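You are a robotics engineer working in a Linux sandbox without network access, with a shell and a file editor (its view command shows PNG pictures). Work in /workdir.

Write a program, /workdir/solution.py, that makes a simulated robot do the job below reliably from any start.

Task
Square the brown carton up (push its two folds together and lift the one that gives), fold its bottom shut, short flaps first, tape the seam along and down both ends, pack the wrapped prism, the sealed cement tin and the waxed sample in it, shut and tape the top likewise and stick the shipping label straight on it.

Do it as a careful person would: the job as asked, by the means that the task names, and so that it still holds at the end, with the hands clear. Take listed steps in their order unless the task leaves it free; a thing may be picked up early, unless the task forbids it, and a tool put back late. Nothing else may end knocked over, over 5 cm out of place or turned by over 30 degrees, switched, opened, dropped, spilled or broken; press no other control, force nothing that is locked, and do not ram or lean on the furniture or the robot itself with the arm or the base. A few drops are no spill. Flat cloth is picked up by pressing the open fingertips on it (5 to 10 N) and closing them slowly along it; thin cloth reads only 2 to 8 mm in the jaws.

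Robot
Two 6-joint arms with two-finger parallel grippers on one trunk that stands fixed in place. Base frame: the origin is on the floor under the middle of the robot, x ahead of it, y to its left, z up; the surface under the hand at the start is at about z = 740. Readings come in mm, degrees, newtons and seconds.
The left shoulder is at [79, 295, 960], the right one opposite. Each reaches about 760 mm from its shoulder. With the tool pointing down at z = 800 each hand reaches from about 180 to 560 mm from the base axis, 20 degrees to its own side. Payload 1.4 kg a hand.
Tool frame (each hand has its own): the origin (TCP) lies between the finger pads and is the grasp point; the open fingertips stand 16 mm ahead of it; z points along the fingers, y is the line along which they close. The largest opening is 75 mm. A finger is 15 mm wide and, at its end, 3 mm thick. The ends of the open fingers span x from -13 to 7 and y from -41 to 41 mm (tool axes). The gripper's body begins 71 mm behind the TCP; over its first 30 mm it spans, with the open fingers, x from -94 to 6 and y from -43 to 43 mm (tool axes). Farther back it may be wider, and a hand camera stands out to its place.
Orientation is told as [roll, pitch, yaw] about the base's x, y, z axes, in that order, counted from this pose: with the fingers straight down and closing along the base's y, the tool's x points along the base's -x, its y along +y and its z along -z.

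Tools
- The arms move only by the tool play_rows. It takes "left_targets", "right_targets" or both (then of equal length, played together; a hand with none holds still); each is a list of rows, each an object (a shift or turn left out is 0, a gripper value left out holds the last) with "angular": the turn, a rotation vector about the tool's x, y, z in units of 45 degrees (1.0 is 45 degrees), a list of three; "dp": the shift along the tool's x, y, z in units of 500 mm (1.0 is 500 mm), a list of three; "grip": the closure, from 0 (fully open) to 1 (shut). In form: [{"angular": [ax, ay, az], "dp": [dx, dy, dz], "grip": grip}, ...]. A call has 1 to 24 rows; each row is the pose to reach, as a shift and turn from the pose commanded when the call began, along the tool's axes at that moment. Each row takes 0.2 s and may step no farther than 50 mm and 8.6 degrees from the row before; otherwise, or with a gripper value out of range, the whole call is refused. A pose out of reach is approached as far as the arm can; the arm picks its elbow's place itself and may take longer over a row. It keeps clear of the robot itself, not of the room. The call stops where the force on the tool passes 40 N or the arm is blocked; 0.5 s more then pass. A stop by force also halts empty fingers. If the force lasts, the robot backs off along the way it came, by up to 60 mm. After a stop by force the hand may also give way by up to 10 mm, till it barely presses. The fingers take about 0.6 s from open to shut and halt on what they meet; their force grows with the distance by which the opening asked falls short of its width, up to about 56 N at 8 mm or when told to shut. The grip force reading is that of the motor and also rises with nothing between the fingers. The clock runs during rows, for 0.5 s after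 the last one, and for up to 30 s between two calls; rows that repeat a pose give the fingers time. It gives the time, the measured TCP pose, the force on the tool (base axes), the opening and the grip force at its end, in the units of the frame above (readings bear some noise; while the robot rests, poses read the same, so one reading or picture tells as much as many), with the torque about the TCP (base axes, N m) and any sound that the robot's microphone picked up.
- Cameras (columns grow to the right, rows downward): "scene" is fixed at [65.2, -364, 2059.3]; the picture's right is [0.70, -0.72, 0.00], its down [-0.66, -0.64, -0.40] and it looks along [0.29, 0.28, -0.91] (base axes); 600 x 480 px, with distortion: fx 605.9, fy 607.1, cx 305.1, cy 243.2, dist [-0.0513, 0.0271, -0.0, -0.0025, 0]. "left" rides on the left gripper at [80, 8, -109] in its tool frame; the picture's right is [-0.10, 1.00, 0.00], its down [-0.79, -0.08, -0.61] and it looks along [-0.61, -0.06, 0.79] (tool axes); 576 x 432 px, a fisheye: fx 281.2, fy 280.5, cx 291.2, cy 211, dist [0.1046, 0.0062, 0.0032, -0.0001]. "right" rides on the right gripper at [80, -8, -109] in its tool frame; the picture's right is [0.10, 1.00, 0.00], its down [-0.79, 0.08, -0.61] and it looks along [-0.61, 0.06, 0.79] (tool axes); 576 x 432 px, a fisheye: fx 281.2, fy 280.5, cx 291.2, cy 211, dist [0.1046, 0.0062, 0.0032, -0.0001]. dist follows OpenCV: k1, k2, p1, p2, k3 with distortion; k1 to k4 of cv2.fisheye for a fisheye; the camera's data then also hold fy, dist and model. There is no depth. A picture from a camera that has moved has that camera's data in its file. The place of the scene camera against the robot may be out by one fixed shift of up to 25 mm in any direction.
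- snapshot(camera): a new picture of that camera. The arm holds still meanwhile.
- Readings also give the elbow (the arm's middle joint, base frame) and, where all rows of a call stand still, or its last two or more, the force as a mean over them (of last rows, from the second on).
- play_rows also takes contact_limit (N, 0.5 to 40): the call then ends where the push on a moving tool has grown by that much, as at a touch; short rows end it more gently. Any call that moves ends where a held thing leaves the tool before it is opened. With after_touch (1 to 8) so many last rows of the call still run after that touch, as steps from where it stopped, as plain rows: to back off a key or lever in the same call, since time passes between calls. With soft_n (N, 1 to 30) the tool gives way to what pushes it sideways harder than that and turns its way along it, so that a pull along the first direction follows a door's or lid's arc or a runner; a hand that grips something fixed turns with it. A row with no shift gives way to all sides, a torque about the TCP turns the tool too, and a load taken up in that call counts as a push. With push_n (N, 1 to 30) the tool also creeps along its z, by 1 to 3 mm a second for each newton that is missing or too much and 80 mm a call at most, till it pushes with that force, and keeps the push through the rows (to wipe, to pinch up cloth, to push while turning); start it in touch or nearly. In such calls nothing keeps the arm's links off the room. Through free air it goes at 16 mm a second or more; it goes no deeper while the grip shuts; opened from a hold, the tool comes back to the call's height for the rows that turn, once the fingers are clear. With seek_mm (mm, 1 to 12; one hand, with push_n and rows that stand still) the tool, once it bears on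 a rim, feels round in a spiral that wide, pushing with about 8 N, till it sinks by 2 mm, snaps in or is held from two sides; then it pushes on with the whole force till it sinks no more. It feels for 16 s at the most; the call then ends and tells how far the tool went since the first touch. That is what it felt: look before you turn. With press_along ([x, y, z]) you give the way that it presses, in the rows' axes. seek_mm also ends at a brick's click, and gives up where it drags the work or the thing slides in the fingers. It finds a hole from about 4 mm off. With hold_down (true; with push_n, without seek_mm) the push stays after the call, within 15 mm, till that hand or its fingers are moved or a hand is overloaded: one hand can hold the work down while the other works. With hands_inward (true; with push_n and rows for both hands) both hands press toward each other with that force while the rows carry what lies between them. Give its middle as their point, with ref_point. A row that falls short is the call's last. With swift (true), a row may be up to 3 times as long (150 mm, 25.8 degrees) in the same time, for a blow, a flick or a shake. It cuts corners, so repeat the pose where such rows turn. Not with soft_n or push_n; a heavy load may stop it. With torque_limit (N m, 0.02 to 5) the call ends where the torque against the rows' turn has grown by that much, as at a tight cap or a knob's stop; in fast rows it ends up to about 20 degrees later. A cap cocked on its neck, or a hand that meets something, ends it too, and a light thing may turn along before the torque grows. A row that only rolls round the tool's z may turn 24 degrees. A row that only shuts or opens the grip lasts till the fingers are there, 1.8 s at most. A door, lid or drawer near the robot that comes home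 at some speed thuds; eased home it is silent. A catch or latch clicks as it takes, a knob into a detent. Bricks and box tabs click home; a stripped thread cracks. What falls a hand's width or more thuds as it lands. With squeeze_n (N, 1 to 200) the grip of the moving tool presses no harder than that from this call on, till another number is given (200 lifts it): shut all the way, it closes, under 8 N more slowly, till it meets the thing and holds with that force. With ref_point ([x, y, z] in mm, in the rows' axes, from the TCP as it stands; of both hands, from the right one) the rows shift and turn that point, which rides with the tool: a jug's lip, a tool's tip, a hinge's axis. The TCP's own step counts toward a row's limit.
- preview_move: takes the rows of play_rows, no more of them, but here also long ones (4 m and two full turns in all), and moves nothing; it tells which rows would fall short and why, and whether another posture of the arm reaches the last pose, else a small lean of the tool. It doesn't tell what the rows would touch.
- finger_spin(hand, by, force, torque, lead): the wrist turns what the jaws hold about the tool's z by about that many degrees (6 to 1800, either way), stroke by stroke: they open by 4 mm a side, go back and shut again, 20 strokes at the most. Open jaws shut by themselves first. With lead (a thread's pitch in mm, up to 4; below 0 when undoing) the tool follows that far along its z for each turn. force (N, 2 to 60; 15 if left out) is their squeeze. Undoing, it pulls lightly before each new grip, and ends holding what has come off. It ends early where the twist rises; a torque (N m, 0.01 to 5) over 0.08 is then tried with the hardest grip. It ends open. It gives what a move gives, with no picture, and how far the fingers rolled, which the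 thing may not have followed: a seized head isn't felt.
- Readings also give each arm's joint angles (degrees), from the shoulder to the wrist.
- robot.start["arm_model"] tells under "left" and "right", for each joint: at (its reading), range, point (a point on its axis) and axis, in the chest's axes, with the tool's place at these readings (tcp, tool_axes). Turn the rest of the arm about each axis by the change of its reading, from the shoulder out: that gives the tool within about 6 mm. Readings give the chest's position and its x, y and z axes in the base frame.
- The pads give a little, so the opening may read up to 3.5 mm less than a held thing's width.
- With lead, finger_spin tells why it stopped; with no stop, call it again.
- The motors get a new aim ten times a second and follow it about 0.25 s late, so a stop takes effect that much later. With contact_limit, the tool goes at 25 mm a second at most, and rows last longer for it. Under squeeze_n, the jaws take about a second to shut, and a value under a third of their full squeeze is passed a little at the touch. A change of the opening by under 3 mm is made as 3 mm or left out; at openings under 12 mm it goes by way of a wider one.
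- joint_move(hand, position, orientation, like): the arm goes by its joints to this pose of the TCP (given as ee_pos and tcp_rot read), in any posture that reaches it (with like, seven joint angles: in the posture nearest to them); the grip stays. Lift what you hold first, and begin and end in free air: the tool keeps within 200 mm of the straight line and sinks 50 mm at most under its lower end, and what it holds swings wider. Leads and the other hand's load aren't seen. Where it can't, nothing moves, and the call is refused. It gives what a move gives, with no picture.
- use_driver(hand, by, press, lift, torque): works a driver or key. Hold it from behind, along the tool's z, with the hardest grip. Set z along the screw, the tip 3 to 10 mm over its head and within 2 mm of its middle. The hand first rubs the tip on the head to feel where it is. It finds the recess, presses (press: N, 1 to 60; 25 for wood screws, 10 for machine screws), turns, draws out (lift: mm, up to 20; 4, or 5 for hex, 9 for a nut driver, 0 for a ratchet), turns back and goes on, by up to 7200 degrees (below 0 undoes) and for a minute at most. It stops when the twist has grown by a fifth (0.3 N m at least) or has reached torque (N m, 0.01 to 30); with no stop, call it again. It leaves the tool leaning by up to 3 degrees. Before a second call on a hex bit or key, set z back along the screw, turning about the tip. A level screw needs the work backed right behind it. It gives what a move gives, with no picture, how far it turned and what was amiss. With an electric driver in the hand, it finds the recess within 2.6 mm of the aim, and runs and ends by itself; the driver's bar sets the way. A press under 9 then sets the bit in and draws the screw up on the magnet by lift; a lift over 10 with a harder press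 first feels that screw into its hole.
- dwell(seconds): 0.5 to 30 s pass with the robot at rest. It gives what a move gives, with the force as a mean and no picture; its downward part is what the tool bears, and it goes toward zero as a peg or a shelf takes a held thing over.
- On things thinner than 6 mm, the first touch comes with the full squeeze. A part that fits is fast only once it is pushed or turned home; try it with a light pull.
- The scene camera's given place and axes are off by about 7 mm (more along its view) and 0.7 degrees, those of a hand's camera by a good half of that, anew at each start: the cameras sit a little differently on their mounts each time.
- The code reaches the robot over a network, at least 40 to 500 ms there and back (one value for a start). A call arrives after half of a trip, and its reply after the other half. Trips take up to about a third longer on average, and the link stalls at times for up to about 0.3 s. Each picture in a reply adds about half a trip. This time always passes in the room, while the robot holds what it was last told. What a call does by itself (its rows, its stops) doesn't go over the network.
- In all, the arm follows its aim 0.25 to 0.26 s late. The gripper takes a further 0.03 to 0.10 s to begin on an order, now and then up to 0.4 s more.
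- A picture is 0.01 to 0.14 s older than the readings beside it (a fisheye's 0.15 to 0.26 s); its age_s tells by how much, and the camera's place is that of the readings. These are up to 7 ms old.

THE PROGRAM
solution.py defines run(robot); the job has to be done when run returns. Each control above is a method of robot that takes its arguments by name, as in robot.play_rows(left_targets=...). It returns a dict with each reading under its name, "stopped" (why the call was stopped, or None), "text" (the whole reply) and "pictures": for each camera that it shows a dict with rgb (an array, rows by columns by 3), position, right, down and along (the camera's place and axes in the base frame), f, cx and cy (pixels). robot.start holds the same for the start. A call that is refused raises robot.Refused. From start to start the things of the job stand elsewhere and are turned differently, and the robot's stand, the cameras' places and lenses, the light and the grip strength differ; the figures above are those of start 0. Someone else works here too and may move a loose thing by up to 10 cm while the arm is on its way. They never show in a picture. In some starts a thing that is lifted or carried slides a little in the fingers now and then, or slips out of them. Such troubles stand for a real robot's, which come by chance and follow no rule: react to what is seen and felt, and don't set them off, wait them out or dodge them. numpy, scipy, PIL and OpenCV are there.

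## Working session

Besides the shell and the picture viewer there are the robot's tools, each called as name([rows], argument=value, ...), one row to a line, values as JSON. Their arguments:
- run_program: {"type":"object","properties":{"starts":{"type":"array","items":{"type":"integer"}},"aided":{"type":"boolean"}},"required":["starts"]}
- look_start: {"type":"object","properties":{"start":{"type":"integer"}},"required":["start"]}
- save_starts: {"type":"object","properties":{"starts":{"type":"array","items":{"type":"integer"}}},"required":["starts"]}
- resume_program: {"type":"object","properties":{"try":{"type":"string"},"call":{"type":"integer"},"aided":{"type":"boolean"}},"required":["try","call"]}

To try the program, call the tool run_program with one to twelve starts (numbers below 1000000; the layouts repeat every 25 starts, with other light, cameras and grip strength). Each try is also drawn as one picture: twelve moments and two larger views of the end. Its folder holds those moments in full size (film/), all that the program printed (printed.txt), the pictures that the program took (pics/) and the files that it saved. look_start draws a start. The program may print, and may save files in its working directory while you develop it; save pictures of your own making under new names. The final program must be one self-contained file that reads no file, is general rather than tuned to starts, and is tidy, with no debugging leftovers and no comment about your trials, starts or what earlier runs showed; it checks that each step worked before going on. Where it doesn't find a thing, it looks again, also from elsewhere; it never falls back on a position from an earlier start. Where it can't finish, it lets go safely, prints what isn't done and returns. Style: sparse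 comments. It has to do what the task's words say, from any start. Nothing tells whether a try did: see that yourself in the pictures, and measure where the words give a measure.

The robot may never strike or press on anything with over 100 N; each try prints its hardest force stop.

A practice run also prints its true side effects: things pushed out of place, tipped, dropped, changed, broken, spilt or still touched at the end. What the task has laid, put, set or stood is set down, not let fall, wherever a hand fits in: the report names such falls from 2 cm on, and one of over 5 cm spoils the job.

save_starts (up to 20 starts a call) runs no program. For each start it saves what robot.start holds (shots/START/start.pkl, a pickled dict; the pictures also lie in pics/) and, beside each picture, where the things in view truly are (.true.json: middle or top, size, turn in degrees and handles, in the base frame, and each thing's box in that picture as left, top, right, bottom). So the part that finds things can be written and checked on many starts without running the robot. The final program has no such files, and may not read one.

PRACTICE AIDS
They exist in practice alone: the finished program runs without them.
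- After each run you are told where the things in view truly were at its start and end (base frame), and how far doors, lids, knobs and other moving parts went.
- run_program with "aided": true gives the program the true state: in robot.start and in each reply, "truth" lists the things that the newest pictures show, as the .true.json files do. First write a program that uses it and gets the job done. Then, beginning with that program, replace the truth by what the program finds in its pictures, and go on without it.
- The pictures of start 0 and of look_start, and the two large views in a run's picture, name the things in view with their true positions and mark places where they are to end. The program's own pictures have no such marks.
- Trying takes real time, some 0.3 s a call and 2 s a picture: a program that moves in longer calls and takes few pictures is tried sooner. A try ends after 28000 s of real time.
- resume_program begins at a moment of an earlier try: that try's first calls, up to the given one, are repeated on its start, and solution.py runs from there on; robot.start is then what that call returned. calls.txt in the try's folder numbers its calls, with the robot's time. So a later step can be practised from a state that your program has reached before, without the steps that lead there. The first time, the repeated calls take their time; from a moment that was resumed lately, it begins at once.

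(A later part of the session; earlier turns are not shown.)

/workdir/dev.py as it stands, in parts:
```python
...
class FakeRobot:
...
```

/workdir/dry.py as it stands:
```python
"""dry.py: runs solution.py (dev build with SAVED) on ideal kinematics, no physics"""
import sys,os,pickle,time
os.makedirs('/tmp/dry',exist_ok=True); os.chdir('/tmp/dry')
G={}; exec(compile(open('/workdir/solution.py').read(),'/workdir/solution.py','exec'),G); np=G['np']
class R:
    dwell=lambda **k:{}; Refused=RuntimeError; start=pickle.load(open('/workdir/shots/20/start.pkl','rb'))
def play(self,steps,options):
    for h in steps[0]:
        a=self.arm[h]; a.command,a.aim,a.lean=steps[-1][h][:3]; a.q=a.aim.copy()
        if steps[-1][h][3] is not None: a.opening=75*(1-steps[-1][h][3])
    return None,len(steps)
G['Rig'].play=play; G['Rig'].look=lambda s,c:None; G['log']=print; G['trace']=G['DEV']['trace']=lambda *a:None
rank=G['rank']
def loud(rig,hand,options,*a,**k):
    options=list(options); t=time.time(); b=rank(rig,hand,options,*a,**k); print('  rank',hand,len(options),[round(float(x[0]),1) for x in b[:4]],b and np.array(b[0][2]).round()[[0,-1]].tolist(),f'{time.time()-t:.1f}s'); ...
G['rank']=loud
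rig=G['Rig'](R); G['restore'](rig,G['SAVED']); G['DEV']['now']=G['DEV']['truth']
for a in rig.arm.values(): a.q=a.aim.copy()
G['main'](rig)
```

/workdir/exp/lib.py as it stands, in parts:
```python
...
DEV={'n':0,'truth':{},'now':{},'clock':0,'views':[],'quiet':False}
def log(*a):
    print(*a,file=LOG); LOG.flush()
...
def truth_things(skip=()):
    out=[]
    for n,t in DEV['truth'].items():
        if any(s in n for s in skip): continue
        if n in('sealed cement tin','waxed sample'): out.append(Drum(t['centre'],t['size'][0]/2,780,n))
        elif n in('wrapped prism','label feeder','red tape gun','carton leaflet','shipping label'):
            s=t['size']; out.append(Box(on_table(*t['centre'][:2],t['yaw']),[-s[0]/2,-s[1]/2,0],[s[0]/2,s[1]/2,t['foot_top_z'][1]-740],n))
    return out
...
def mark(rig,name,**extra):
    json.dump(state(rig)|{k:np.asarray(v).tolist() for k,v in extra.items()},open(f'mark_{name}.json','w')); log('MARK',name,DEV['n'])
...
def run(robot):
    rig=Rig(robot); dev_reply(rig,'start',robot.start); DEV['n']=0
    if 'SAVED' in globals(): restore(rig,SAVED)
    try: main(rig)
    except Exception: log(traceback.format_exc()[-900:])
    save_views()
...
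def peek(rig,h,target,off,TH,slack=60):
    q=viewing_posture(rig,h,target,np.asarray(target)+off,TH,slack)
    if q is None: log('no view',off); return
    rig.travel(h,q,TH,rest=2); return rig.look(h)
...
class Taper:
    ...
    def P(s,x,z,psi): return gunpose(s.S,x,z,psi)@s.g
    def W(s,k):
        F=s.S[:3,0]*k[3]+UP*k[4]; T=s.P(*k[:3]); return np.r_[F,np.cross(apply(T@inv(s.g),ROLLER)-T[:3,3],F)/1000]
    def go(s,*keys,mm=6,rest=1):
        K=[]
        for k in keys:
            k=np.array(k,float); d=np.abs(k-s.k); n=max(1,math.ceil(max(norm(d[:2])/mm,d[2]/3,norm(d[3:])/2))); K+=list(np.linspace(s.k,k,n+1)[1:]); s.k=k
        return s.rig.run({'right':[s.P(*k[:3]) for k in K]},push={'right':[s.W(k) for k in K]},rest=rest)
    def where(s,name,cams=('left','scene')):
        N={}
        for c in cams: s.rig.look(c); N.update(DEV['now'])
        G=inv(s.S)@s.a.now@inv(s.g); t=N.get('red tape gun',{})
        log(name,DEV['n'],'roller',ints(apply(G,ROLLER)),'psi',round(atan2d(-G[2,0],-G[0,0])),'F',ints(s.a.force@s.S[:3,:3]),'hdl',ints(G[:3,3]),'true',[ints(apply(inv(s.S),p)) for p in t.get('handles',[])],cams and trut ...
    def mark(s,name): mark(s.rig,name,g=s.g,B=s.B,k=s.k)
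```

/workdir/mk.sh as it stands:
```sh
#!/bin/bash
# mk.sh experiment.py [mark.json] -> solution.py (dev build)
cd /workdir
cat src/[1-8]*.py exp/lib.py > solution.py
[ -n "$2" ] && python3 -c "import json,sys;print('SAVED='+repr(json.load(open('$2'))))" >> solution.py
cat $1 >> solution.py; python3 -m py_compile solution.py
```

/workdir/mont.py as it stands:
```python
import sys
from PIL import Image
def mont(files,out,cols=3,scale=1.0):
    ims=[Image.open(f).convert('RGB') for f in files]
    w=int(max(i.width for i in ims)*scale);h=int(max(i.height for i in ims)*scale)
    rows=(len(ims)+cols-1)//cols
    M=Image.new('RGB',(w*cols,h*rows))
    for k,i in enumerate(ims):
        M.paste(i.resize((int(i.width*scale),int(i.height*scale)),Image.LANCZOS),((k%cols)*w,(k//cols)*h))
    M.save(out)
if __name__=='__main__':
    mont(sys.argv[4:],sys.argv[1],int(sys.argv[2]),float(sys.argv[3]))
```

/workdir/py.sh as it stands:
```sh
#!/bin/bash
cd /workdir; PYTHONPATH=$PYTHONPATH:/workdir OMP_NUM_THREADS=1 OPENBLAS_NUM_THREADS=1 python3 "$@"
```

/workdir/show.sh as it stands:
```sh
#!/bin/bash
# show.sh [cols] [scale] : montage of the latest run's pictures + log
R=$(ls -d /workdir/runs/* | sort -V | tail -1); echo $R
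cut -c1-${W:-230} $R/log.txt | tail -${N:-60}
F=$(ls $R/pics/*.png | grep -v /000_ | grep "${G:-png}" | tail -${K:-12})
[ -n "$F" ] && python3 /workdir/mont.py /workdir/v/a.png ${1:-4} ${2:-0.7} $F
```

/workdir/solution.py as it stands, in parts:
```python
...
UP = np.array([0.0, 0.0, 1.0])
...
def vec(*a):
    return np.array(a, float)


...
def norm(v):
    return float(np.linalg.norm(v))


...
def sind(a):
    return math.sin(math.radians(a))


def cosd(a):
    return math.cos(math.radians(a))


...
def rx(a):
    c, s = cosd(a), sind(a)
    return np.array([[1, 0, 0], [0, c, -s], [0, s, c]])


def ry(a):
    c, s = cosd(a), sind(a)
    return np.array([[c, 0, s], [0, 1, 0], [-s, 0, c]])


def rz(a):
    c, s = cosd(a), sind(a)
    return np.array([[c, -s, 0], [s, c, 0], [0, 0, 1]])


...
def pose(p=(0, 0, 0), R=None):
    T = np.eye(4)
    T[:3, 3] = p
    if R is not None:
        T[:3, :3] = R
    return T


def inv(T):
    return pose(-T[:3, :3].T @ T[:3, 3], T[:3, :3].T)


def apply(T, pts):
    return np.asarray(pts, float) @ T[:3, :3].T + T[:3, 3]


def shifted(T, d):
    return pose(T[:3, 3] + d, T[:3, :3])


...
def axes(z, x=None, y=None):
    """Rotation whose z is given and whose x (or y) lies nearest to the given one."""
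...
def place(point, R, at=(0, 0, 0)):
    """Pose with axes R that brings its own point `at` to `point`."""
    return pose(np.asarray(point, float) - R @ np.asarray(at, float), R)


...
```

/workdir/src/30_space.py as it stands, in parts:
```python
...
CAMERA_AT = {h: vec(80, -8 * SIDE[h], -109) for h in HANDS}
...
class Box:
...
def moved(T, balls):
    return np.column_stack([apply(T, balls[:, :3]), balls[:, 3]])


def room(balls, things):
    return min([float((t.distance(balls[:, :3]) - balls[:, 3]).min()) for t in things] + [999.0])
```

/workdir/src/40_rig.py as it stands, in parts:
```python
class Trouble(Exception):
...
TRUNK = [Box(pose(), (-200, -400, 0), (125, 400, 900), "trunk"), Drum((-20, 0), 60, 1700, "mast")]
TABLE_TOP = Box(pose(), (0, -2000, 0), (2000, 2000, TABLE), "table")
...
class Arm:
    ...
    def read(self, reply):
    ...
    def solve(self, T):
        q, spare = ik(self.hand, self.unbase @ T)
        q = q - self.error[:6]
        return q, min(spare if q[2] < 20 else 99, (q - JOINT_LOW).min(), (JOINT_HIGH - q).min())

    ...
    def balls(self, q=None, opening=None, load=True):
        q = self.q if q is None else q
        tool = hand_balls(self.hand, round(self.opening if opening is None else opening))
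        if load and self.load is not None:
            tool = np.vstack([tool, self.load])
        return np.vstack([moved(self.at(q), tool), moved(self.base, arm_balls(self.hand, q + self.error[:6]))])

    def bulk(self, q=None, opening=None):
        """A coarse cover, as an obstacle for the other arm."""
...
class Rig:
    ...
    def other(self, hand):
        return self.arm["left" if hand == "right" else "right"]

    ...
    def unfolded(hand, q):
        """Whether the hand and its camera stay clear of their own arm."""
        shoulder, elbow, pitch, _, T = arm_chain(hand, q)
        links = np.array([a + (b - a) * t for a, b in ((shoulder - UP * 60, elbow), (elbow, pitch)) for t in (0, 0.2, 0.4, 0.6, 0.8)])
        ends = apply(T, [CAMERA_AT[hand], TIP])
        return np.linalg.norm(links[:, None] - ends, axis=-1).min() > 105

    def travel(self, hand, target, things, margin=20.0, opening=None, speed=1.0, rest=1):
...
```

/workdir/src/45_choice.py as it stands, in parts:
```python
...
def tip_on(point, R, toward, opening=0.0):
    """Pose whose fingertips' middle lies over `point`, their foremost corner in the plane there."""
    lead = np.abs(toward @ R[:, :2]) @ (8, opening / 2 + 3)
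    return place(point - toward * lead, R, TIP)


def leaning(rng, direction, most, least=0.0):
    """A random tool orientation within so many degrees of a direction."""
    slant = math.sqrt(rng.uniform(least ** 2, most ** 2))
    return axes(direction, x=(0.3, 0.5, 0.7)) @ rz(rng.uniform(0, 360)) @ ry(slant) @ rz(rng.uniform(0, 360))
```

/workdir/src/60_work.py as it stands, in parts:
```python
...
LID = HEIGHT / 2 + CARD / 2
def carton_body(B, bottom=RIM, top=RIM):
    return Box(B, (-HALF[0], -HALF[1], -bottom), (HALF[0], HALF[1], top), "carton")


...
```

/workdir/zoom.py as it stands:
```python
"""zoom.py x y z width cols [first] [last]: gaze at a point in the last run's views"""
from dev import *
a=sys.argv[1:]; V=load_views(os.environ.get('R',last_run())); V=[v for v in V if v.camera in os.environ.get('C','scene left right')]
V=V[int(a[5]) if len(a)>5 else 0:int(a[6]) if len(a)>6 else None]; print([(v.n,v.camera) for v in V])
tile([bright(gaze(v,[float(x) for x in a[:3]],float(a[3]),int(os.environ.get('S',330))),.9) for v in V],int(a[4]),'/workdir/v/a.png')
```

View /workdir/v/a.png

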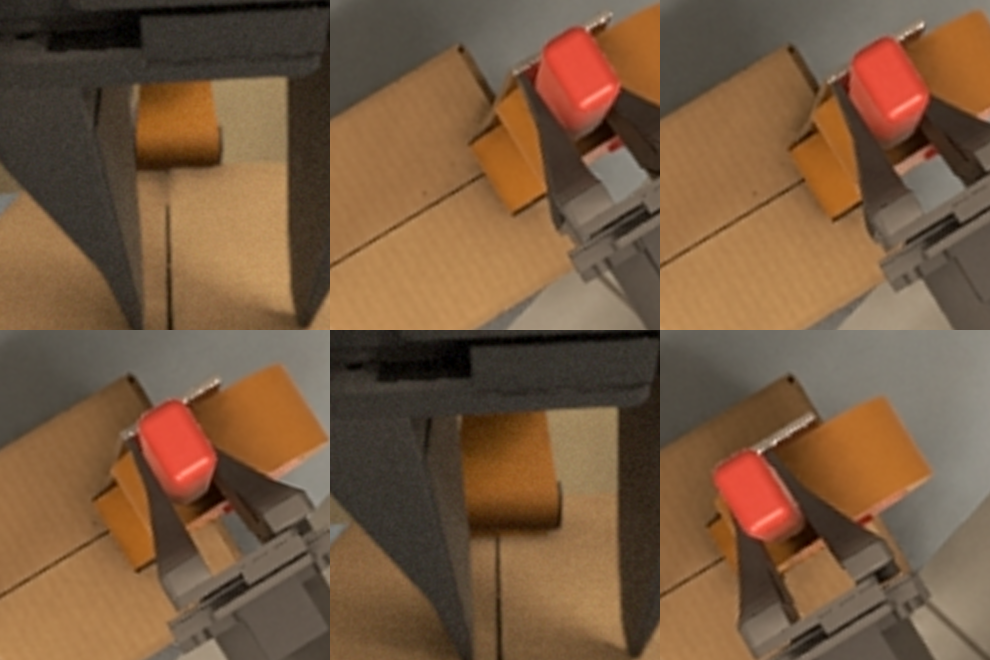

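```bash
cd /workdir && cat > exp/e26.py <<'EOF'
def main(rig):
    DEV['quiet']=True; t=Taper(rig); L=rig.arm['left']; TH=truth_things(('gun',))
    rig.run({'left':[L.aim]*3},push={'left':[-UP*10,-UP*5,-UP*0]}); rig.go('left',shifted(L.goal,UP*30+t.S[:3,0]*60),mm=12); t.where('free',('scene',))
    fut=[t.a.bulk(t.a.solve(t.P(*k))[0]) for k in((110,12,35),(125,-50,30),(160,-50,30),(160,-50,70))]
    peek(rig,'left',apply(t.S,(113,0,-20)),vec(90,330,20),TH+fut+[carton_body(t.B,top=LID)]); t.where('view'); t.mark('free')
    t.go((30,12,65,0,-6)); t.where('a',('scene',))
    t.go((95,12,35,0,-6)); t.where('b'); t.mark('end')
    t.go((108,12,32,0,-2),(120,10,30,0,0),(127,-5,30,0,0),(126,-20,30,-1,0)); t.where('c')
    t.go((126,-50,30,-2,0)); t.where('d'); t.mark('down')
    t.go((126,-50,60,-2,0)); t.where('e')
    t.go((150,-50,70,0,0)); t.where('f')
EOF
./mk.sh exp/e26.py runs/080_start20/mark_along.json
```

```text
(no output)
```

resume_program(try="080_start20", call=169, aided=true)

```text
start 20: the program ran to its end; ended at 341 s after 22 calls; force stops 0; side effects: ship gun is still touched; picture: runs/081_start20/film.png
truly, at the start (base frame, mm): brown carton middle [463.0, -23.0, 742.0], turned -74.0 degrees; wrapped prism middle [385.0, 274.0, 760.0], turned -79.0 degrees; brown carton inside top [420.0, -35.0, 818.0], turned -74.0 degrees; sealed cement tin middle [476.0, 202.0, 760.0], turned -155.0 degrees; waxed sample middle [526.0, 292.0, 760.0], turned -165.0 degrees; shipping label middle [624.0, 200.0, 815.0], turned -95.0 degrees; brown carton left bottom flap middle [371.0, -13.0, 748.0], turned to 0.0 degrees (shut 90.0, open 0.0); brown carton front bottom flap middle [377.0, -48.0, 742.0], turned to 0.0 degrees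 (shut 90.0, open 0.0); brown carton left wall middle [453.0, 11.0, 748.0], turned to 2.0 degrees (shut 90.0, open 0.0); brown carton back bottom flap middle [419.0, -191.0, 751.0], turned to 0.0 degrees (shut 90.0, open 0.0); brown carton back wall middle [505.0, -167.0, 751.0], turned to 178.0 degrees (shut 90.0, open 0.0); brown carton left top flap middle [534.0, 35.0, 748.0], turned to 0.0 degrees (shut 90.0, open 0.0); brown carton front top flap middle [548.0, 2.0, 742.0], turned to 0.0 degrees (shut 90.0, open 0.0); label feeder middle [650.0, 198.0, 777.0], turned -95.0 degrees; brown carton back top flap middle [590.0, -142.0, 751.0], turned to 0.0 degrees (shut 90.0, open 0.0)
truly, at the end (base frame, mm): brown carton middle [359.0, -56.0, 866.0], turned -93.0 degrees; wrapped prism middle [385.0, 274.0, 760.0], turned -79.0 degrees; sealed cement tin middle [476.0, 202.0, 760.0], turned -155.0 degrees; waxed sample middle [526.0, 292.0, 760.0], turned -165.0 degrees; shipping label middle [624.0, 200.0, 815.0], turned -95.0 degrees; red tape gun middle [433.0, -94.0, 1058.0], turned 93.0 degrees; brown carton left bottom flap middle [439.0, 13.0, 913.0], turned to 90.0 degrees (shut 90.0, open 0.0); brown carton left wall middle [442.0, 51.0, 866.0], turned to 89.6 degrees (shut 90.0, open 0.0); brown carton front bottom flap middle [398.0, -58.0, 917.0], turned to 89.9 degrees (shut 90.0, open 0.0); brown carton back bottom flap middle [475.0, -63.0, 917.0], turned to 90.3 degrees (shut 90.0, open 0.0); brown carton left top flap middle [442.0, 50.0, 782.0], turned to 1.2 degrees (shut 90.0, open 0.0); brown carton right bottom flap middle [433.0, -134.0, 913.0], turned to 90.0 degrees (shut 90.0, open 0.0); brown carton back wall middle [513.0, -65.0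, 866.0], turned to 90.4 degrees (shut 90.0, open 0.0); brown carton right wall middle [431.0, -172.0, 866.0], turned to 89.6 degrees (shut 90.0, open 0.0); brown carton front top flap middle [359.0, -56.0, 778.0], turned to 0.1 degrees (shut 90.0, open 0.0); brown carton back top flap middle [512.0, -65.0, 778.0], turned to 1.6 degrees (shut 90.0, open 0.0)
truly, parts that move: brown carton left bottom flap turns from 90 (shut) to 0 (open) degrees: 0 at the start, 0 to 90.1 on the way, 90 at the end; brown carton front bottom flap turns from 90 (shut) to 0 (open) degrees: 0 at the start, 0 to 89.9 on the way, 89.9 at the end; brown carton left wall turns from 90 (shut) to 0 (open) degrees: 2 at the start, 2 to 89.6 on the way, 89.6 at the end; brown carton back bottom flap turns from 90 (shut) to 0 (open) degrees: 0 at the start, 0 to 90.3 on the way, 90.3 at the end; brown carton back wall turns from 90 (shut) to 0 (open) degrees: 178 at the start, 90.4 to 178 on the way, 90.4 at the end; brown carton left top flap turns from 90 (shut) to 0 (open) degrees: 0 at the start, 0 to 1.2 on the way, 1.2 at the end; brown carton front top flap turns from 90 (shut) to 0 (open) degrees: 0 at the start, 0 to 1.2 on the way, 0.1 at the end; brown carton back top flap turns from 90 (shut) to 0 (open) degrees: 0 at the start, 0 to 1.6 on the way, 1.6 at the end
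```

```bash
cd /workdir && G=xx ./show.sh; S=260 ./py.sh zoom.py 440 30 915 330 6 1
```

```text
/workdir/runs/081_start20
free 172 roller -33 0 11 psi 88 F -2 1 -1 hdl -59 0 248 true ['-53 5 248'] box [436.2 -60.5 866.3] yaw -92.9 spin 180.0 tip -0.0 th 89.6 90 90 90 90 []
no view [ 90. 330.  20.]
view 174 roller -33 0 11 psi 88 F -2 1 -1 hdl -59 0 248 true ['-53 5 248'] box [436.2 -60.5 866.3] yaw -92.9 spin 180.0 tip -0.0 th 89.6 90 90 90 90 []
MARK free 174
175 t332 r [ 447 15 1106] e[ 1.6 -4 -1.9]/0.8 F[-1 -2 1] o22.0 g53 ['heard: rip, rip']
a 176 roller 24 0 11 psi 64 F -2 1 1 hdl 95 -2 239 true ['102 4 237'] box [436.2 -60.5 866.4] yaw -92.9 spin 180.0 tip 0.0 th 89.6 90 90 90 90 []
177 t333 r [ 447 23 1104] e[ -5.6 -143.3 45 ]/27.2 F[-1 -4 1] o22.0 g53 ['right hand out of reach, approached as far as the arm can: row 1 (row 1: the arm would meet the other arm; short by 6.0 mm and 1.0 degrees)']
b 179 roller 25 0 11 psi 62 F -4 0 1 hdl 104 -2 236 true ['112 3 234'] box [436.2 -60.5 866.4] yaw -92.9 spin 180.0 tip 0.0 th 89.6 90 90 90 90 []
MARK end 179
180 t334 r [ 447 24 1103] e[ -7.6 -183.9 87.9]/31.9 F[-1 -3 1] o22.0 g53 ['right hand out of reach, approached as far as the arm can: row 1 (row 1: the arm would meet the other arm; short by 6.0 mm and 2.0 degrees)']
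c 182 roller 25 0 10 psi 62 F -3 1 1 hdl 105 -2 235 true ['112 3 233'] box [436.2 -60.5 866.4] yaw -92.9 spin 180.0 tip 0.0 th 89.6 90 90 90 90 []
183 t336 r [ 447 24 1104] e[ -7.7 -184.1 118.9]/32.0 F[-1 -3 1] o22.0 g53 ['right hand out of reach, approached as far as the arm can: row 1 (row 1: the arm would meet the other arm; short by 13.0 mm and 1.0 degrees)']
d 185 roller 25 0 11 psi 62 F -3 1 1 hdl 105 -2 236 true ['112 3 233'] box [436.2 -60.5 866.4] yaw -92.9 spin 180.0 tip 0.0 th 89.6 90 90 90 90 []
MARK down 185
e 188 roller 18 -5 10 psi 93 F 1 -1 1 hdl -31 -8 243 true ['-24 -3 245'] box [436.2 -60.5 866.4] yaw -92.9 spin 180.0 tip 0.0 th 89.6 90 90 90 90 []
f 191 roller 48 1 12 psi 104 F 3 -1 -3 hdl -44 -7 232 true ['-37 -1 234'] box [436.2 -60.5 866.3] yaw -92.9 spin 180.0 tip -0.0 th 89.6 90 90 90 90 []
[(173, 'left'), (174, 'scene'), (176, 'scene'), (178, 'left'), (179, 'scene'), (181, 'left'), (182, 'scene'), (184, 'left'), (185, 'scene'), (187, 'left'), (188, 'scene'), (190, 'left'), (191, 'scene')]
```

View /workdir/v/a.png

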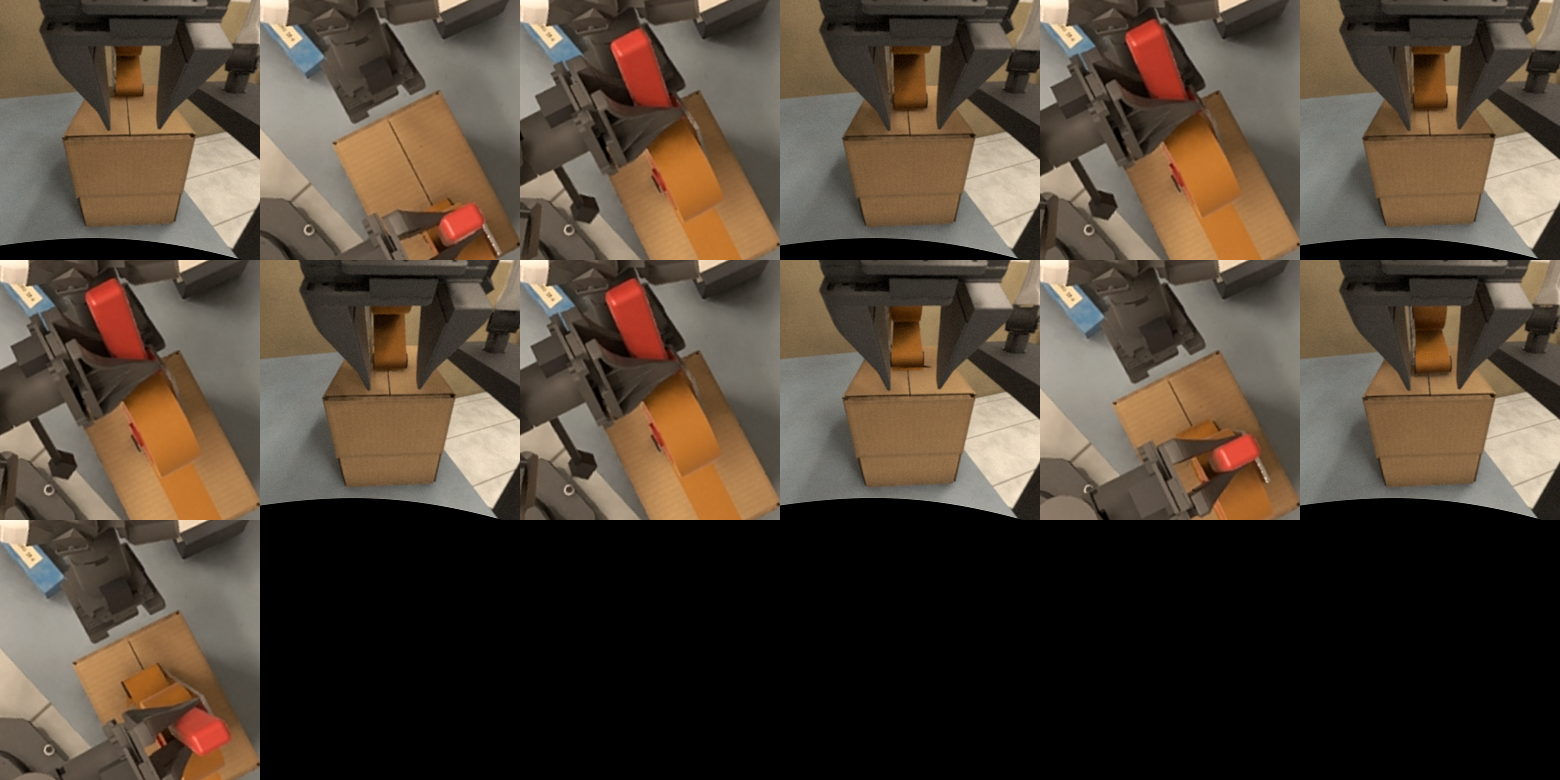

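```bash
cd /workdir && python3 - <<'EOF'
s=open('exp/lib.py').read()
s=s.replace("""        return s.rig.run({'right':[s.P(*k[:3]) for k in K]},push={'right':[s.W(k) for k in K]},rest=rest)""","""        if s.rig.run({'right':[s.P(*k[:3]) for k in K]},push={'right':[s.W(k) for k in K]},rest=rest): raise Trouble('stop')""")
s+='''
def any_view(rig,h,target,eye,TH,n=6000):
    a=rig.arm[h]; out=[]; TH=TH+TRUNK+[TABLE_TOP,rig.other(h).bulk()]
    for k in range(n):
        e=np.asarray(eye)+rig.rng.normal(0,110,3); R=axes(np.asarray(target)-e,x=(-1,0,-1))@rz(rig.rng.uniform(-180,180))@rx(rig.rng.normal(0,12))@axes((rig.rng.uniform(-.3,.1),0,.93),x=(1,0,0)).T
        q,sp=a.solve(place(e,R,CAMERA_AT[h]))
        if sp>4: out.append((norm(e-eye),k,q))
    for c,_,q in sorted(out):
        if rig.unfolded(h,q) and room(a.balls(q,75),TH)>30: log('view',round(c),q); return q
'''
open('exp/lib.py','w').write(s)
s=open('exp/e26.py').read()
s=s.replace("peek(rig,'left',apply(t.S,(113,0,-20)),vec(90,330,20),TH+fut+[carton_body(t.B,top=LID)]);","TH+=[carton_body(t.B,top=LID)]; rig.travel('left',any_view(rig,'left',apply(t.S,(113,0,-20)),apply(t.S,(300,200,-30)),TH+fut),TH,opening=75);")
open('exp/e26.py','w').write(s)
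EOF
./mk.sh exp/e26.py runs/080_start20/mark_along.json; ./py.sh dry.py | cut -c1-120 | head -8
```

```text
free 169 roller -31 0 12 psi 88 F 0 -1 -1 hdl -58 0 249 true ['-53 6 248'] box [435.5 -60.5 866.3] yaw -92.9 spin 180.0 
view 102 [-32.8  25.6 165.7 -79.8  11.1  25.7]
view 169 roller -31 0 12 psi 88 F 0 -1 -1 hdl -58 0 249 true ['-53 6 248'] box [435.5 -60.5 866.3] yaw -92.9 spin 180.0 
MARK free 169
a 169 roller 30 -1 12 psi 65 F 0 -1 -1 hdl 97 -1 241 true ['-53 6 248'] box [435.5 -60.5 866.3] yaw -92.9 spin 180.0 tip
b 169 roller 94 -1 12 psi 35 F 0 -1 -1 hdl 267 -1 177 true ['-53 6 248'] box [435.5 -60.5 866.3] yaw -92.9 spin 180.0 ti
MARK end 169
c 169 roller 125 -1 -21 psi 30 F 0 -1 -1 hdl 312 -1 128 true ['-53 6 248'] box [435.5 -60.5 866.3] yaw -92.9 spin 180.0 
```

resume_program(try="080_start20", call=169, aided=true)

```text
start 20: the program ran to its end; ended at 354 s after 23 calls; force stops 0; side effects: ship gun is still touched; picture: runs/082_start20/film.png
truly, at the start (base frame, mm): brown carton middle [463.0, -23.0, 742.0], turned -74.0 degrees; wrapped prism middle [385.0, 274.0, 760.0], turned -79.0 degrees; brown carton inside top [420.0, -35.0, 818.0], turned -74.0 degrees; sealed cement tin middle [476.0, 202.0, 760.0], turned -155.0 degrees; waxed sample middle [526.0, 292.0, 760.0], turned -165.0 degrees; shipping label middle [624.0, 200.0, 815.0], turned -95.0 degrees; brown carton left bottom flap middle [371.0, -13.0, 748.0], turned to 0.0 degrees (shut 90.0, open 0.0); brown carton front bottom flap middle [377.0, -48.0, 742.0], turned to 0.0 degrees (shut 90.0, open 0.0); brown carton left wall middle [453.0, 11.0, 748.0], turned to 2.0 degrees (shut 90.0, open 0.0); brown carton back bottom flap middle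 [419.0, -191.0, 751.0], turned to 0.0 degrees (shut 90.0, open 0.0); brown carton back wall middle [505.0, -167.0, 751.0], turned to 178.0 degrees (shut 90.0, open 0.0); brown carton left top flap middle [534.0, 35.0, 748.0], turned to 0.0 degrees (shut 90.0, open 0.0); brown carton front top flap middle [548.0, 2.0, 742.0], turned to 0.0 degrees (shut 90.0, open 0.0); label feeder middle [650.0, 198.0, 777.0], turned -95.0 degrees; brown carton back top flap middle [590.0, -142.0, 751.0], turned to 0.0 degrees (shut 90.0, open 0.0)
truly, at the end (base frame, mm): brown carton middle [358.0, -79.0, 866.0], turned -93.0 degrees; wrapped prism middle [385.0, 274.0, 760.0], turned -79.0 degrees; brown carton inside top [434.0, -83.0, 911.0], turned -93.0 degrees; sealed cement tin middle [476.0, 202.0, 760.0], turned -155.0 degrees; waxed sample middle [526.0, 292.0, 760.0], turned -165.0 degrees; shipping label middle [624.0, 200.0, 815.0], turned -95.0 degrees; red tape gun middle [435.0, 98.0, 1013.0], turned -92.0 degrees; brown carton left bottom flap middle [438.0, -10.0, 913.0], turned to 90.0 degrees (shut 90.0, open 0.0); brown carton left wall middle [440.0, 29.0, 866.0], turned to 89.5 degrees (shut 90.0, open 0.0); brown carton front bottom flap middle [396.0, -81.0, 917.0], turned to 89.9 degrees (shut 90.0, open 0.0); brown carton back bottom flap middle [473.0, -86.0, 917.0], turned to 90.3 degrees (shut 90.0, open 0.0); brown carton left top flap middle [440.0, 28.0, 782.0], turned to 1.2 degrees (shut 90.0, open 0.0); brown carton back wall middle [511.0, -88.0, 866.0], turned to 90.5 degrees (shut 90.0, open 0.0); brown carton right bottom flap middle [431.0, -157.0, 913.0], turned to 90.0 degrees (shut 90.0, open 0.0); label feeder middle [650.0, 198.0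, 777.0], turned -95.0 degrees; brown carton front top flap middle [358.0, -79.0, 778.0], turned to 0.2 degrees (shut 90.0, open 0.0)
truly, parts that move: brown carton left bottom flap turns from 90 (shut) to 0 (open) degrees: 0 at the start, 0 to 90.1 on the way, 90 at the end; brown carton front bottom flap turns from 90 (shut) to 0 (open) degrees: 0 at the start, 0 to 89.9 on the way, 89.9 at the end; brown carton left wall turns from 90 (shut) to 0 (open) degrees: 2 at the start, 2 to 89.6 on the way, 89.5 at the end; brown carton back bottom flap turns from 90 (shut) to 0 (open) degrees: 0 at the start, 0 to 90.3 on the way, 90.3 at the end; brown carton back wall turns from 90 (shut) to 0 (open) degrees: 178 at the start, 90.4 to 178 on the way, 90.5 at the end; brown carton left top flap turns from 90 (shut) to 0 (open) degrees: 0 at the start, 0 to 1.2 on the way, 1.2 at the end; brown carton front top flap turns from 90 (shut) to 0 (open) degrees: 0 at the start, 0 to 0.7 on the way, 0.2 at the end; brown carton back top flap turns from 90 (shut) to 0 (open) degrees: 0 at the start, 0 to 1.6 on the way, 1.6 at the end
```

```bash
cd /workdir && G=xx ./show.sh; S=260 ./py.sh zoom.py 440 30 915 330 6 2
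```

```text
/workdir/runs/082_start20
free 172 roller -33 0 11 psi 88 F -2 1 -1 hdl -59 0 248 true ['-53 5 248'] box [436.2 -60.5 866.3] yaw -92.9 spin 180.0 tip -0.0 th 89.6 90 90 90 90 []
view 102 [-32.8  25.6 165.7 -79.8  11.1  25.7]
view 175 roller -33 0 11 psi 88 F -1 1 -1 hdl -59 0 248 true ['-52 5 248'] box [436.3 -60.5 866.4] yaw -92.9 spin -180.0 tip -0.0 th 89.6 90 90 90 90 []
MARK free 175
176 t339 r [ 447 16 1107] e[ 1.6 -3.5 -1.3]/0.4 F[-2 -2 1] o22.0 g53 ['heard: rip, rip']
a 177 roller 25 -2 11 psi 65 F -3 1 1 hdl 95 -2 239 true ['102 4 237'] box [435.8 -60.5 866.3] yaw -92.8 spin -180.0 tip -0.0 th 89.6 90 90 90 90 []
178 t342 r [ 456 162 1059] e[ 3.4 -3.8 -0.5]/0.4 F[-2 -5 2] o22.0 g53 ['heard: rip, rip']
b 180 roller 91 -3 12 psi 35 F -5 1 2 hdl 265 -4 175 true ['273 2 169'] box [435.7 -60.5 866.4] yaw -92.8 spin -180.0 tip 0.0 th 89.6 90 90 90 90 []
MARK end 180
c 183 roller 121 0 -9 psi 30 F 4 -2 -5 hdl 308 -3 139 true ['316 3 131'] box [435.8 -60.9 866.4] yaw -92.7 spin -180.0 tip 0.0 th 89.6 90 90 90 90 []
d 186 roller 113 3 -41 psi 28 F 0 -1 -3 hdl 306 -4 99 true ['315 3 91'] box [435.  -66.9 866.4] yaw -92.5 spin -180.0 tip 0.0 th 89.5 90 90 90 90 []
MARK down 186
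e 189 roller 105 5 -53 psi 56 F 4 -1 -4 hdl 209 -3 161 true ['218 3 154'] box [434.5 -83.2 866.4] yaw -92.8 spin -179.9 tip 0.0 th 89.5 90 90 90 90 []
f 192 roller 146 4 -55 psi 68 F 5 -1 -4 hdl 201 2 177 true ['210 8 173'] box [434.5 -83.2 866.4] yaw -92.8 spin -179.9 tip 0.0 th 89.5 90 90 90 90 []
[(175, 'scene'), (177, 'scene'), (179, 'left'), (180, 'scene'), (182, 'left'), (183, 'scene'), (185, 'left'), (186, 'scene'), (188, 'left'), (189, 'scene'), (191, 'left'), (192, 'scene')]
```

View /workdir/v/a.png

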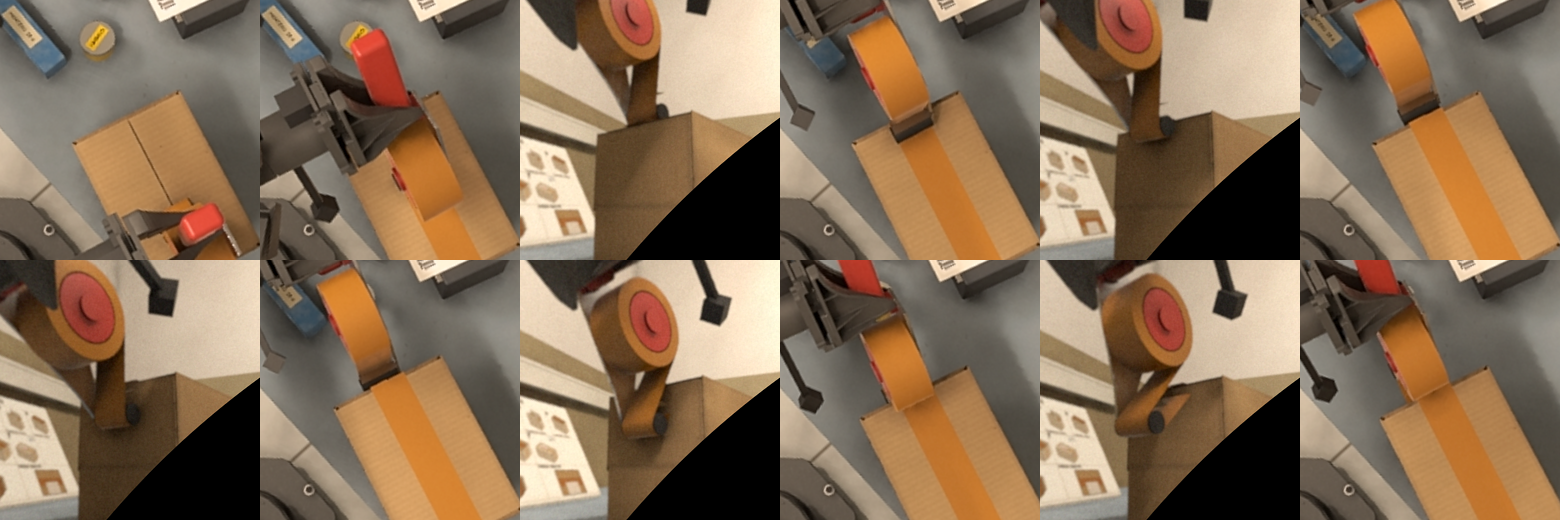

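```bash
cd /workdir && C=left S=400 ./py.sh zoom.py 440 55 895 150 4 2
```

```text
[(182, 'left'), (185, 'left'), (188, 'left'), (191, 'left')]
```

View /workdir/v/a.png

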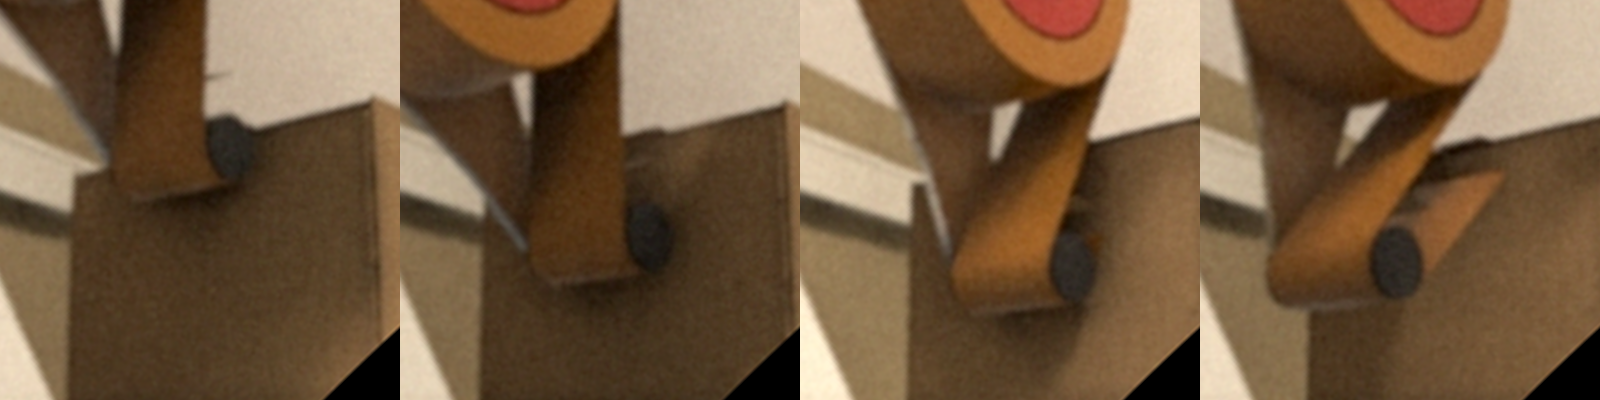

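```bash
cd /workdir && cat > exp/e27.py <<'EOF'
def main(rig):
    DEV['quiet']=True; t=Taper(rig); L=rig.arm['left']; TH=truth_things(('gun',))
    t.go((106,12,35,0,-5),(108,12,35,0,0),(150,12,50,0,0)); t.where('out')
    t.go((160,12,100,0,0)); t.where('100')
    t.go((160,12,125,0,0)); t.where('125')
    t.go((165,0,150,0,0)); t.where('150')
    t.go((200,20,150,0,0)); t.where('pull')
    t.go((230,60,130,0,0)); t.where('away')
EOF
./mk.sh exp/e27.py runs/082_start20/mark_end.json
```

```text
(no output)
```

resume_program(try="082_start20", call=180, aided=true)

```text
start 20: the program ran to its end; ended at 362 s after 18 calls; force stops 0; side effects: ship gun is still touched; picture: runs/083_start20/film.png
truly, at the start (base frame, mm): brown carton middle [463.0, -23.0, 742.0], turned -74.0 degrees; wrapped prism middle [385.0, 274.0, 760.0], turned -79.0 degrees; brown carton inside top [420.0, -35.0, 818.0], turned -74.0 degrees; sealed cement tin middle [476.0, 202.0, 760.0], turned -155.0 degrees; waxed sample middle [526.0, 292.0, 760.0], turned -165.0 degrees; shipping label middle [624.0, 200.0, 815.0], turned -95.0 degrees; brown carton left bottom flap middle [371.0, -13.0, 748.0], turned to 0.0 degrees (shut 90.0, open 0.0); brown carton front bottom flap middle [377.0, -48.0, 742.0], turned to 0.0 degrees (shut 90.0, open 0.0); brown carton left wall middle [453.0, 11.0, 748.0], turned to 2.0 degrees (shut 90.0, open 0.0); brown carton back bottom flap middle [419.0, -191.0, 751.0], turned to 0.0 degrees (shut 90.0, open 0.0); brown carton back wall middle [505.0, -167.0, 751.0], turned to 178.0 degrees (shut 90.0, open 0.0); brown carton left top flap middle [534.0, 35.0, 748.0], turned to 0.0 degrees (shut 90.0, open 0.0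); brown carton front top flap middle [548.0, 2.0, 742.0], turned to 0.0 degrees (shut 90.0, open 0.0); label feeder middle [650.0, 198.0, 777.0], turned -95.0 degrees; brown carton back top flap middle [590.0, -142.0, 751.0], turned to 0.0 degrees (shut 90.0, open 0.0)
truly, at the end (base frame, mm): brown carton middle [359.0, -56.0, 866.0], turned -93.0 degrees; wrapped prism middle [385.0, 274.0, 760.0], turned -79.0 degrees; brown carton inside top [436.0, -60.0, 911.0], turned -93.0 degrees; sealed cement tin middle [476.0, 202.0, 760.0], turned -155.0 degrees; waxed sample middle [526.0, 292.0, 760.0], turned -165.0 degrees; shipping label middle [624.0, 200.0, 815.0], turned -95.0 degrees; red tape gun middle [435.0, 37.0, 1061.0], turned 87.0 degrees; brown carton left bottom flap middle [439.0, 13.0, 913.0], turned to 90.0 degrees (shut 90.0, open 0.0); brown carton back bottom flap middle [475.0, -63.0, 917.0], turned to 90.3 degrees (shut 90.0, open 0.0); brown carton front bottom flap middle [397.0, -58.0, 917.0], turned to 89.9 degrees (shut 90.0, open 0.0); brown carton left wall middle [441.0, 51.0, 866.0], turned to 89.5 degrees (shut 90.0, open 0.0); brown carton right bottom flap middle [433.0, -134.0, 913.0], turned to 90.0 degrees (shut 90.0, open 0.0); brown carton left top flap middle [441.0, 50.0, 782.0], turned to 1.2 degrees (shut 90.0, open 0.0); brown carton back wall middle [513.0, -65.0, 866.0], turned to 90.5 degrees (shut 90.0, open 0.0); brown carton right wall middle [431.0, -172.0, 866.0], turned to 89.5 degrees (shut 90.0, open 0.0); brown carton front top flap middle [359.0, -56.0, 778.0], turned to 0.2 degrees (shut 90.0, open 0.0)
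truly, parts that move: brown carton left bottom flap turns from 90 (shut) to 0 (open) degrees: 0 at the start, 0 to 90.1 on the way, 90 at the end; brown carton front bottom flap turns from 90 (shut) to 0 (open) degrees: 0 at the start, 0 to 89.9 on the way, 89.9 at the end; brown carton left wall turns from 90 (shut) to 0 (open) degrees: 2 at the start, 2 to 89.6 on the way, 89.5 at the end; brown carton back bottom flap turns from 90 (shut) to 0 (open) degrees: 0 at the start, 0 to 90.3 on the way, 90.3 at the end; brown carton back wall turns from 90 (shut) to 0 (open) degrees: 178 at the start, 90.4 to 178 on the way, 90.5 at the end; brown carton left top flap turns from 90 (shut) to 0 (open) degrees: 0 at the start, 0 to 1.2 on the way, 1.2 at the end; brown carton front top flap turns from 90 (shut) to 0 (open) degrees: 0 at the start, 0 to 0.7 on the way, 0.2 at the end; brown carton back top flap turns from 90 (shut) to 0 (open) degrees: 0 at the start, 0 to 1.6 on the way, 1.4 at the end
```

```bash
cd /workdir && G=xx ./show.sh; S=260 ./py.sh zoom.py 440 85 925 220 6
```

```text
/workdir/runs/083_start20
out 183 roller 147 -1 7 psi 49 F -1 0 -6 hdl 275 -3 208 true ['283 4 202'] box [435.7 -60.5 866.4] yaw -92.8 spin -180.0 tip 0.0 th 89.6 90 90 90 90 []
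100 186 roller 163 1 11 psi 100 F 3 -2 -4 hdl 88 1 238 true ['95 7 239'] box [435.8 -60.5 866.3] yaw -92.8 spin -180.0 tip -0.0 th 89.6 90 90 90 90 []
125 189 roller 162 0 11 psi 125 F 2 -1 -5 hdl -1 0 185 true ['2 5 188'] box [435.8 -60.5 866.4] yaw -92.8 spin 180.0 tip -0.0 th 89.6 90 90 90 90 []
150 192 roller 172 -12 69 psi 158 F 0 1 3 hdl -59 0 125 true ['-61 3 131'] box [436.  -60.5 866.4] yaw -92.6 spin -180.0 tip -0.0 th 89.5 90 90 90 90 []
193 t359 r [ 444 -36 1031] e[ 2 -2.9 26.7]/6.2 F[-1 -3 -2] o22.0 g52 ['heard: snap']
pull 195 roller 203 -7 62 psi 155 F -3 1 -2 hdl -26 -1 129 true ['-27 3 135'] box [436.  -60.5 866.4] yaw -92.6 spin -180.0 tip -0.0 th 89.5 90 90 90 90 []
away 198 roller 230 0 66 psi 131 F -2 1 -5 hdl 49 0 222 true ['52 5 225'] box [435.9 -60.5 866.3] yaw -92.7 spin 180.0 tip -0.0 th 89.5 90 90 90 90 []
[(182, 'left'), (183, 'scene'), (185, 'left'), (186, 'scene'), (188, 'left'), (189, 'scene'), (191, 'left'), (192, 'scene'), (194, 'left'), (195, 'scene'), (197, 'left'), (198, 'scene')]
```

View /workdir/v/a.png

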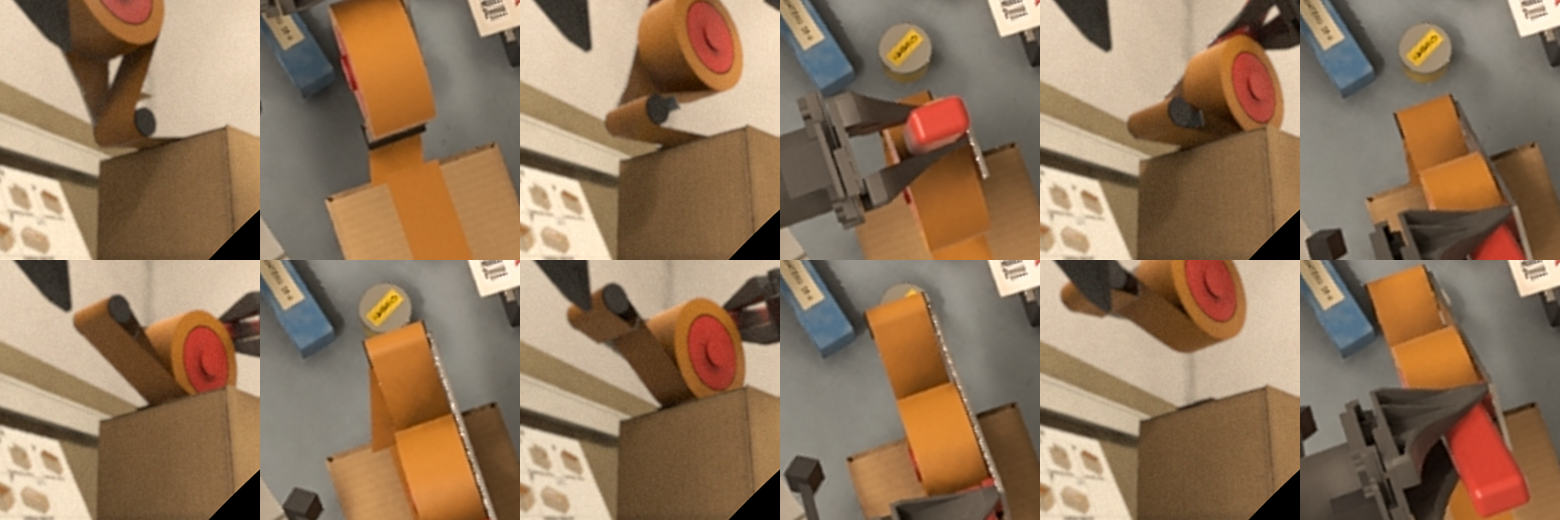

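```bash
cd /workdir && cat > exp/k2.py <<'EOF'
from dev import *
ROLLER=vec(236,-35,0)
def gunpose(S,x,z,psi):
    R=np.column_stack([(-cosd(psi),0,-sind(psi)),(-sind(psi),0,cosd(psi)),(0,1,0)])
    return S@place((x,0,z),R,ROLLER)
def grasp(x,tilt,rev,z=0): return pose((x,0,z),ry(-tilt)@axes(-UP,x=(1 if rev else -1,0,0)))
GUN_BALLS=np.array([(x,0,0,19) for x in(-50,-20,10,40,65)]+[(128+30*cosd(t),26+30*sind(t),0,33) for t in range(0,360,45)]+[(x,y,z,15) for x,y in((236,-35),(215,-20),(190,-15)) for z in(-15,15)],float)
rig=Rig(FakeRobot(20)); R,L=rig.arm['right'],rig.arm['left']; g=grasp(55,0,1,-8); R.load=moved(inv(g),GUN_BALLS); R.opening=22
KEY=[(-135,-50,88),(-100,12,88),(0,12,70),(105,12,45),(126,-50,40)]
rng=np.random.default_rng(0)
for z in (920,848):
  for c in ((400,-60),(470,-60),(400,-150),(470,-150),(500,-220),(470,30),(540,-60)):
    row=[]
    for az in (80,90,100,110,120,135,150,165,180):
        S=pose((*c,z),rz(az)); Q=[R.solve(gunpose(S,*k)@g) for k in KEY]
        if min(s for q,s in Q)<2: row.append(f'{az}:k{np.argmin([s for q,s in Q])}'); continue
        if min(room(R.balls(q)[:-3],TRUNK+[TABLE_TOP]) for q,s in Q)<3: row.append(f'{az}:t'); continue
        obs=[R.bulk(q) for q,s in Q[-2:]]; best=-99
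        for k in range(250):
            T=tip_on(apply(S,(rng.uniform(-100,60),rng.uniform(-65,65),0)),leaning(rng,-UP,70),-UP); q,sp=L.solve(T)
            if sp>4 and q[2]>40:
                b=L.balls(q,0)
                if room(b[b[:,3]>0],[Box(S,(-114,-79,-200),(114,79,0))])>5: best=max(best,room(b,obs))
        row.append(f'{az}:{best:+.0f}')
    print(z,c,' '.join(row))
EOF
./py.sh exp/k2.py
```

```text
920 (400, -60) 80:+6 90:-2 100:-14 110:-4 120:-8 135:+24 150:+86 165:+85 180:k4
920 (470, -60) 80:k4 90:-18 100:-10 110:-25 120:-19 135:+3 150:+74 165:+77 180:+120
920 (400, -150) 80:-9 90:-21 100:-26 110:-19 120:+1 135:+59 150:+75 165:k4 180:k1
920 (470, -150) 80:-9 90:-31 100:-35 110:-31 120:-22 135:+38 150:+71 165:k4 180:k0
920 (500, -220) 80:-22 90:-38 100:-38 110:-36 120:-27 135:-10 150:+27 165:k4 180:k0
920 (470, 30) 80:k4 90:k4 100:k4 110:-1 120:-3 135:+10 150:+28 165:+86 180:k0
920 (540, -60) 80:k4 90:k4 100:-26 110:-41 120:-23 135:-33 150:+22 165:k0 180:k0
848 (400, -60) 80:+10 90:+14 100:-4 110:+4 120:+25 135:+21 150:k4 165:k4 180:k4
848 (470, -60) 80:k4 90:+10 100:+15 110:-1 120:-2 135:+16 150:+83 165:k4 180:k4
848 (400, -150) 80:k0 90:-15 100:-4 110:+5 120:+2 135:k4 150:k4 165:k4 180:k1
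848 (470, -150) 80:-15 90:-25 100:-25 110:-17 120:-4 135:k4 150:k4 165:k4 180:k0
848 (500, -220) 80:-13 90:-34 100:-41 110:-31 120:-23 135:k4 150:k4 165:k4 180:k0
848 (470, 30) 80:k4 90:k4 100:k4 110:+9 120:-3 135:+26 150:+48 165:+107 180:k4
848 (540, -60) 80:k4 90:-34 100:+2 110:-2 120:-11 135:-2 150:+22 165:k4 180:k0
```

```bash
cd /workdir && cat > exp/e27.py <<'EOF'
def main(rig):
    DEV['quiet']=True; t=Taper(rig); L=rig.arm['left']; TH=truth_things(('gun',))
    t.go((108,12,32,0,-3),(120,10,30,0,-1),(128,-5,28,0,0),(126,-15,28,-1,-1)); t.where('c')
    t.go((126,-30,28,-3,-1),(116,-60,28,-4,-1),mm=4); t.where('d')
    t.go((125,-50,35,0,0),(160,-50,55,0,0)); t.where('e')
    t.go((220,0,80,0,0)); t.where('f')
EOF
./mk.sh exp/e27.py runs/082_start20/mark_end.json
```

```text
(no output)
```

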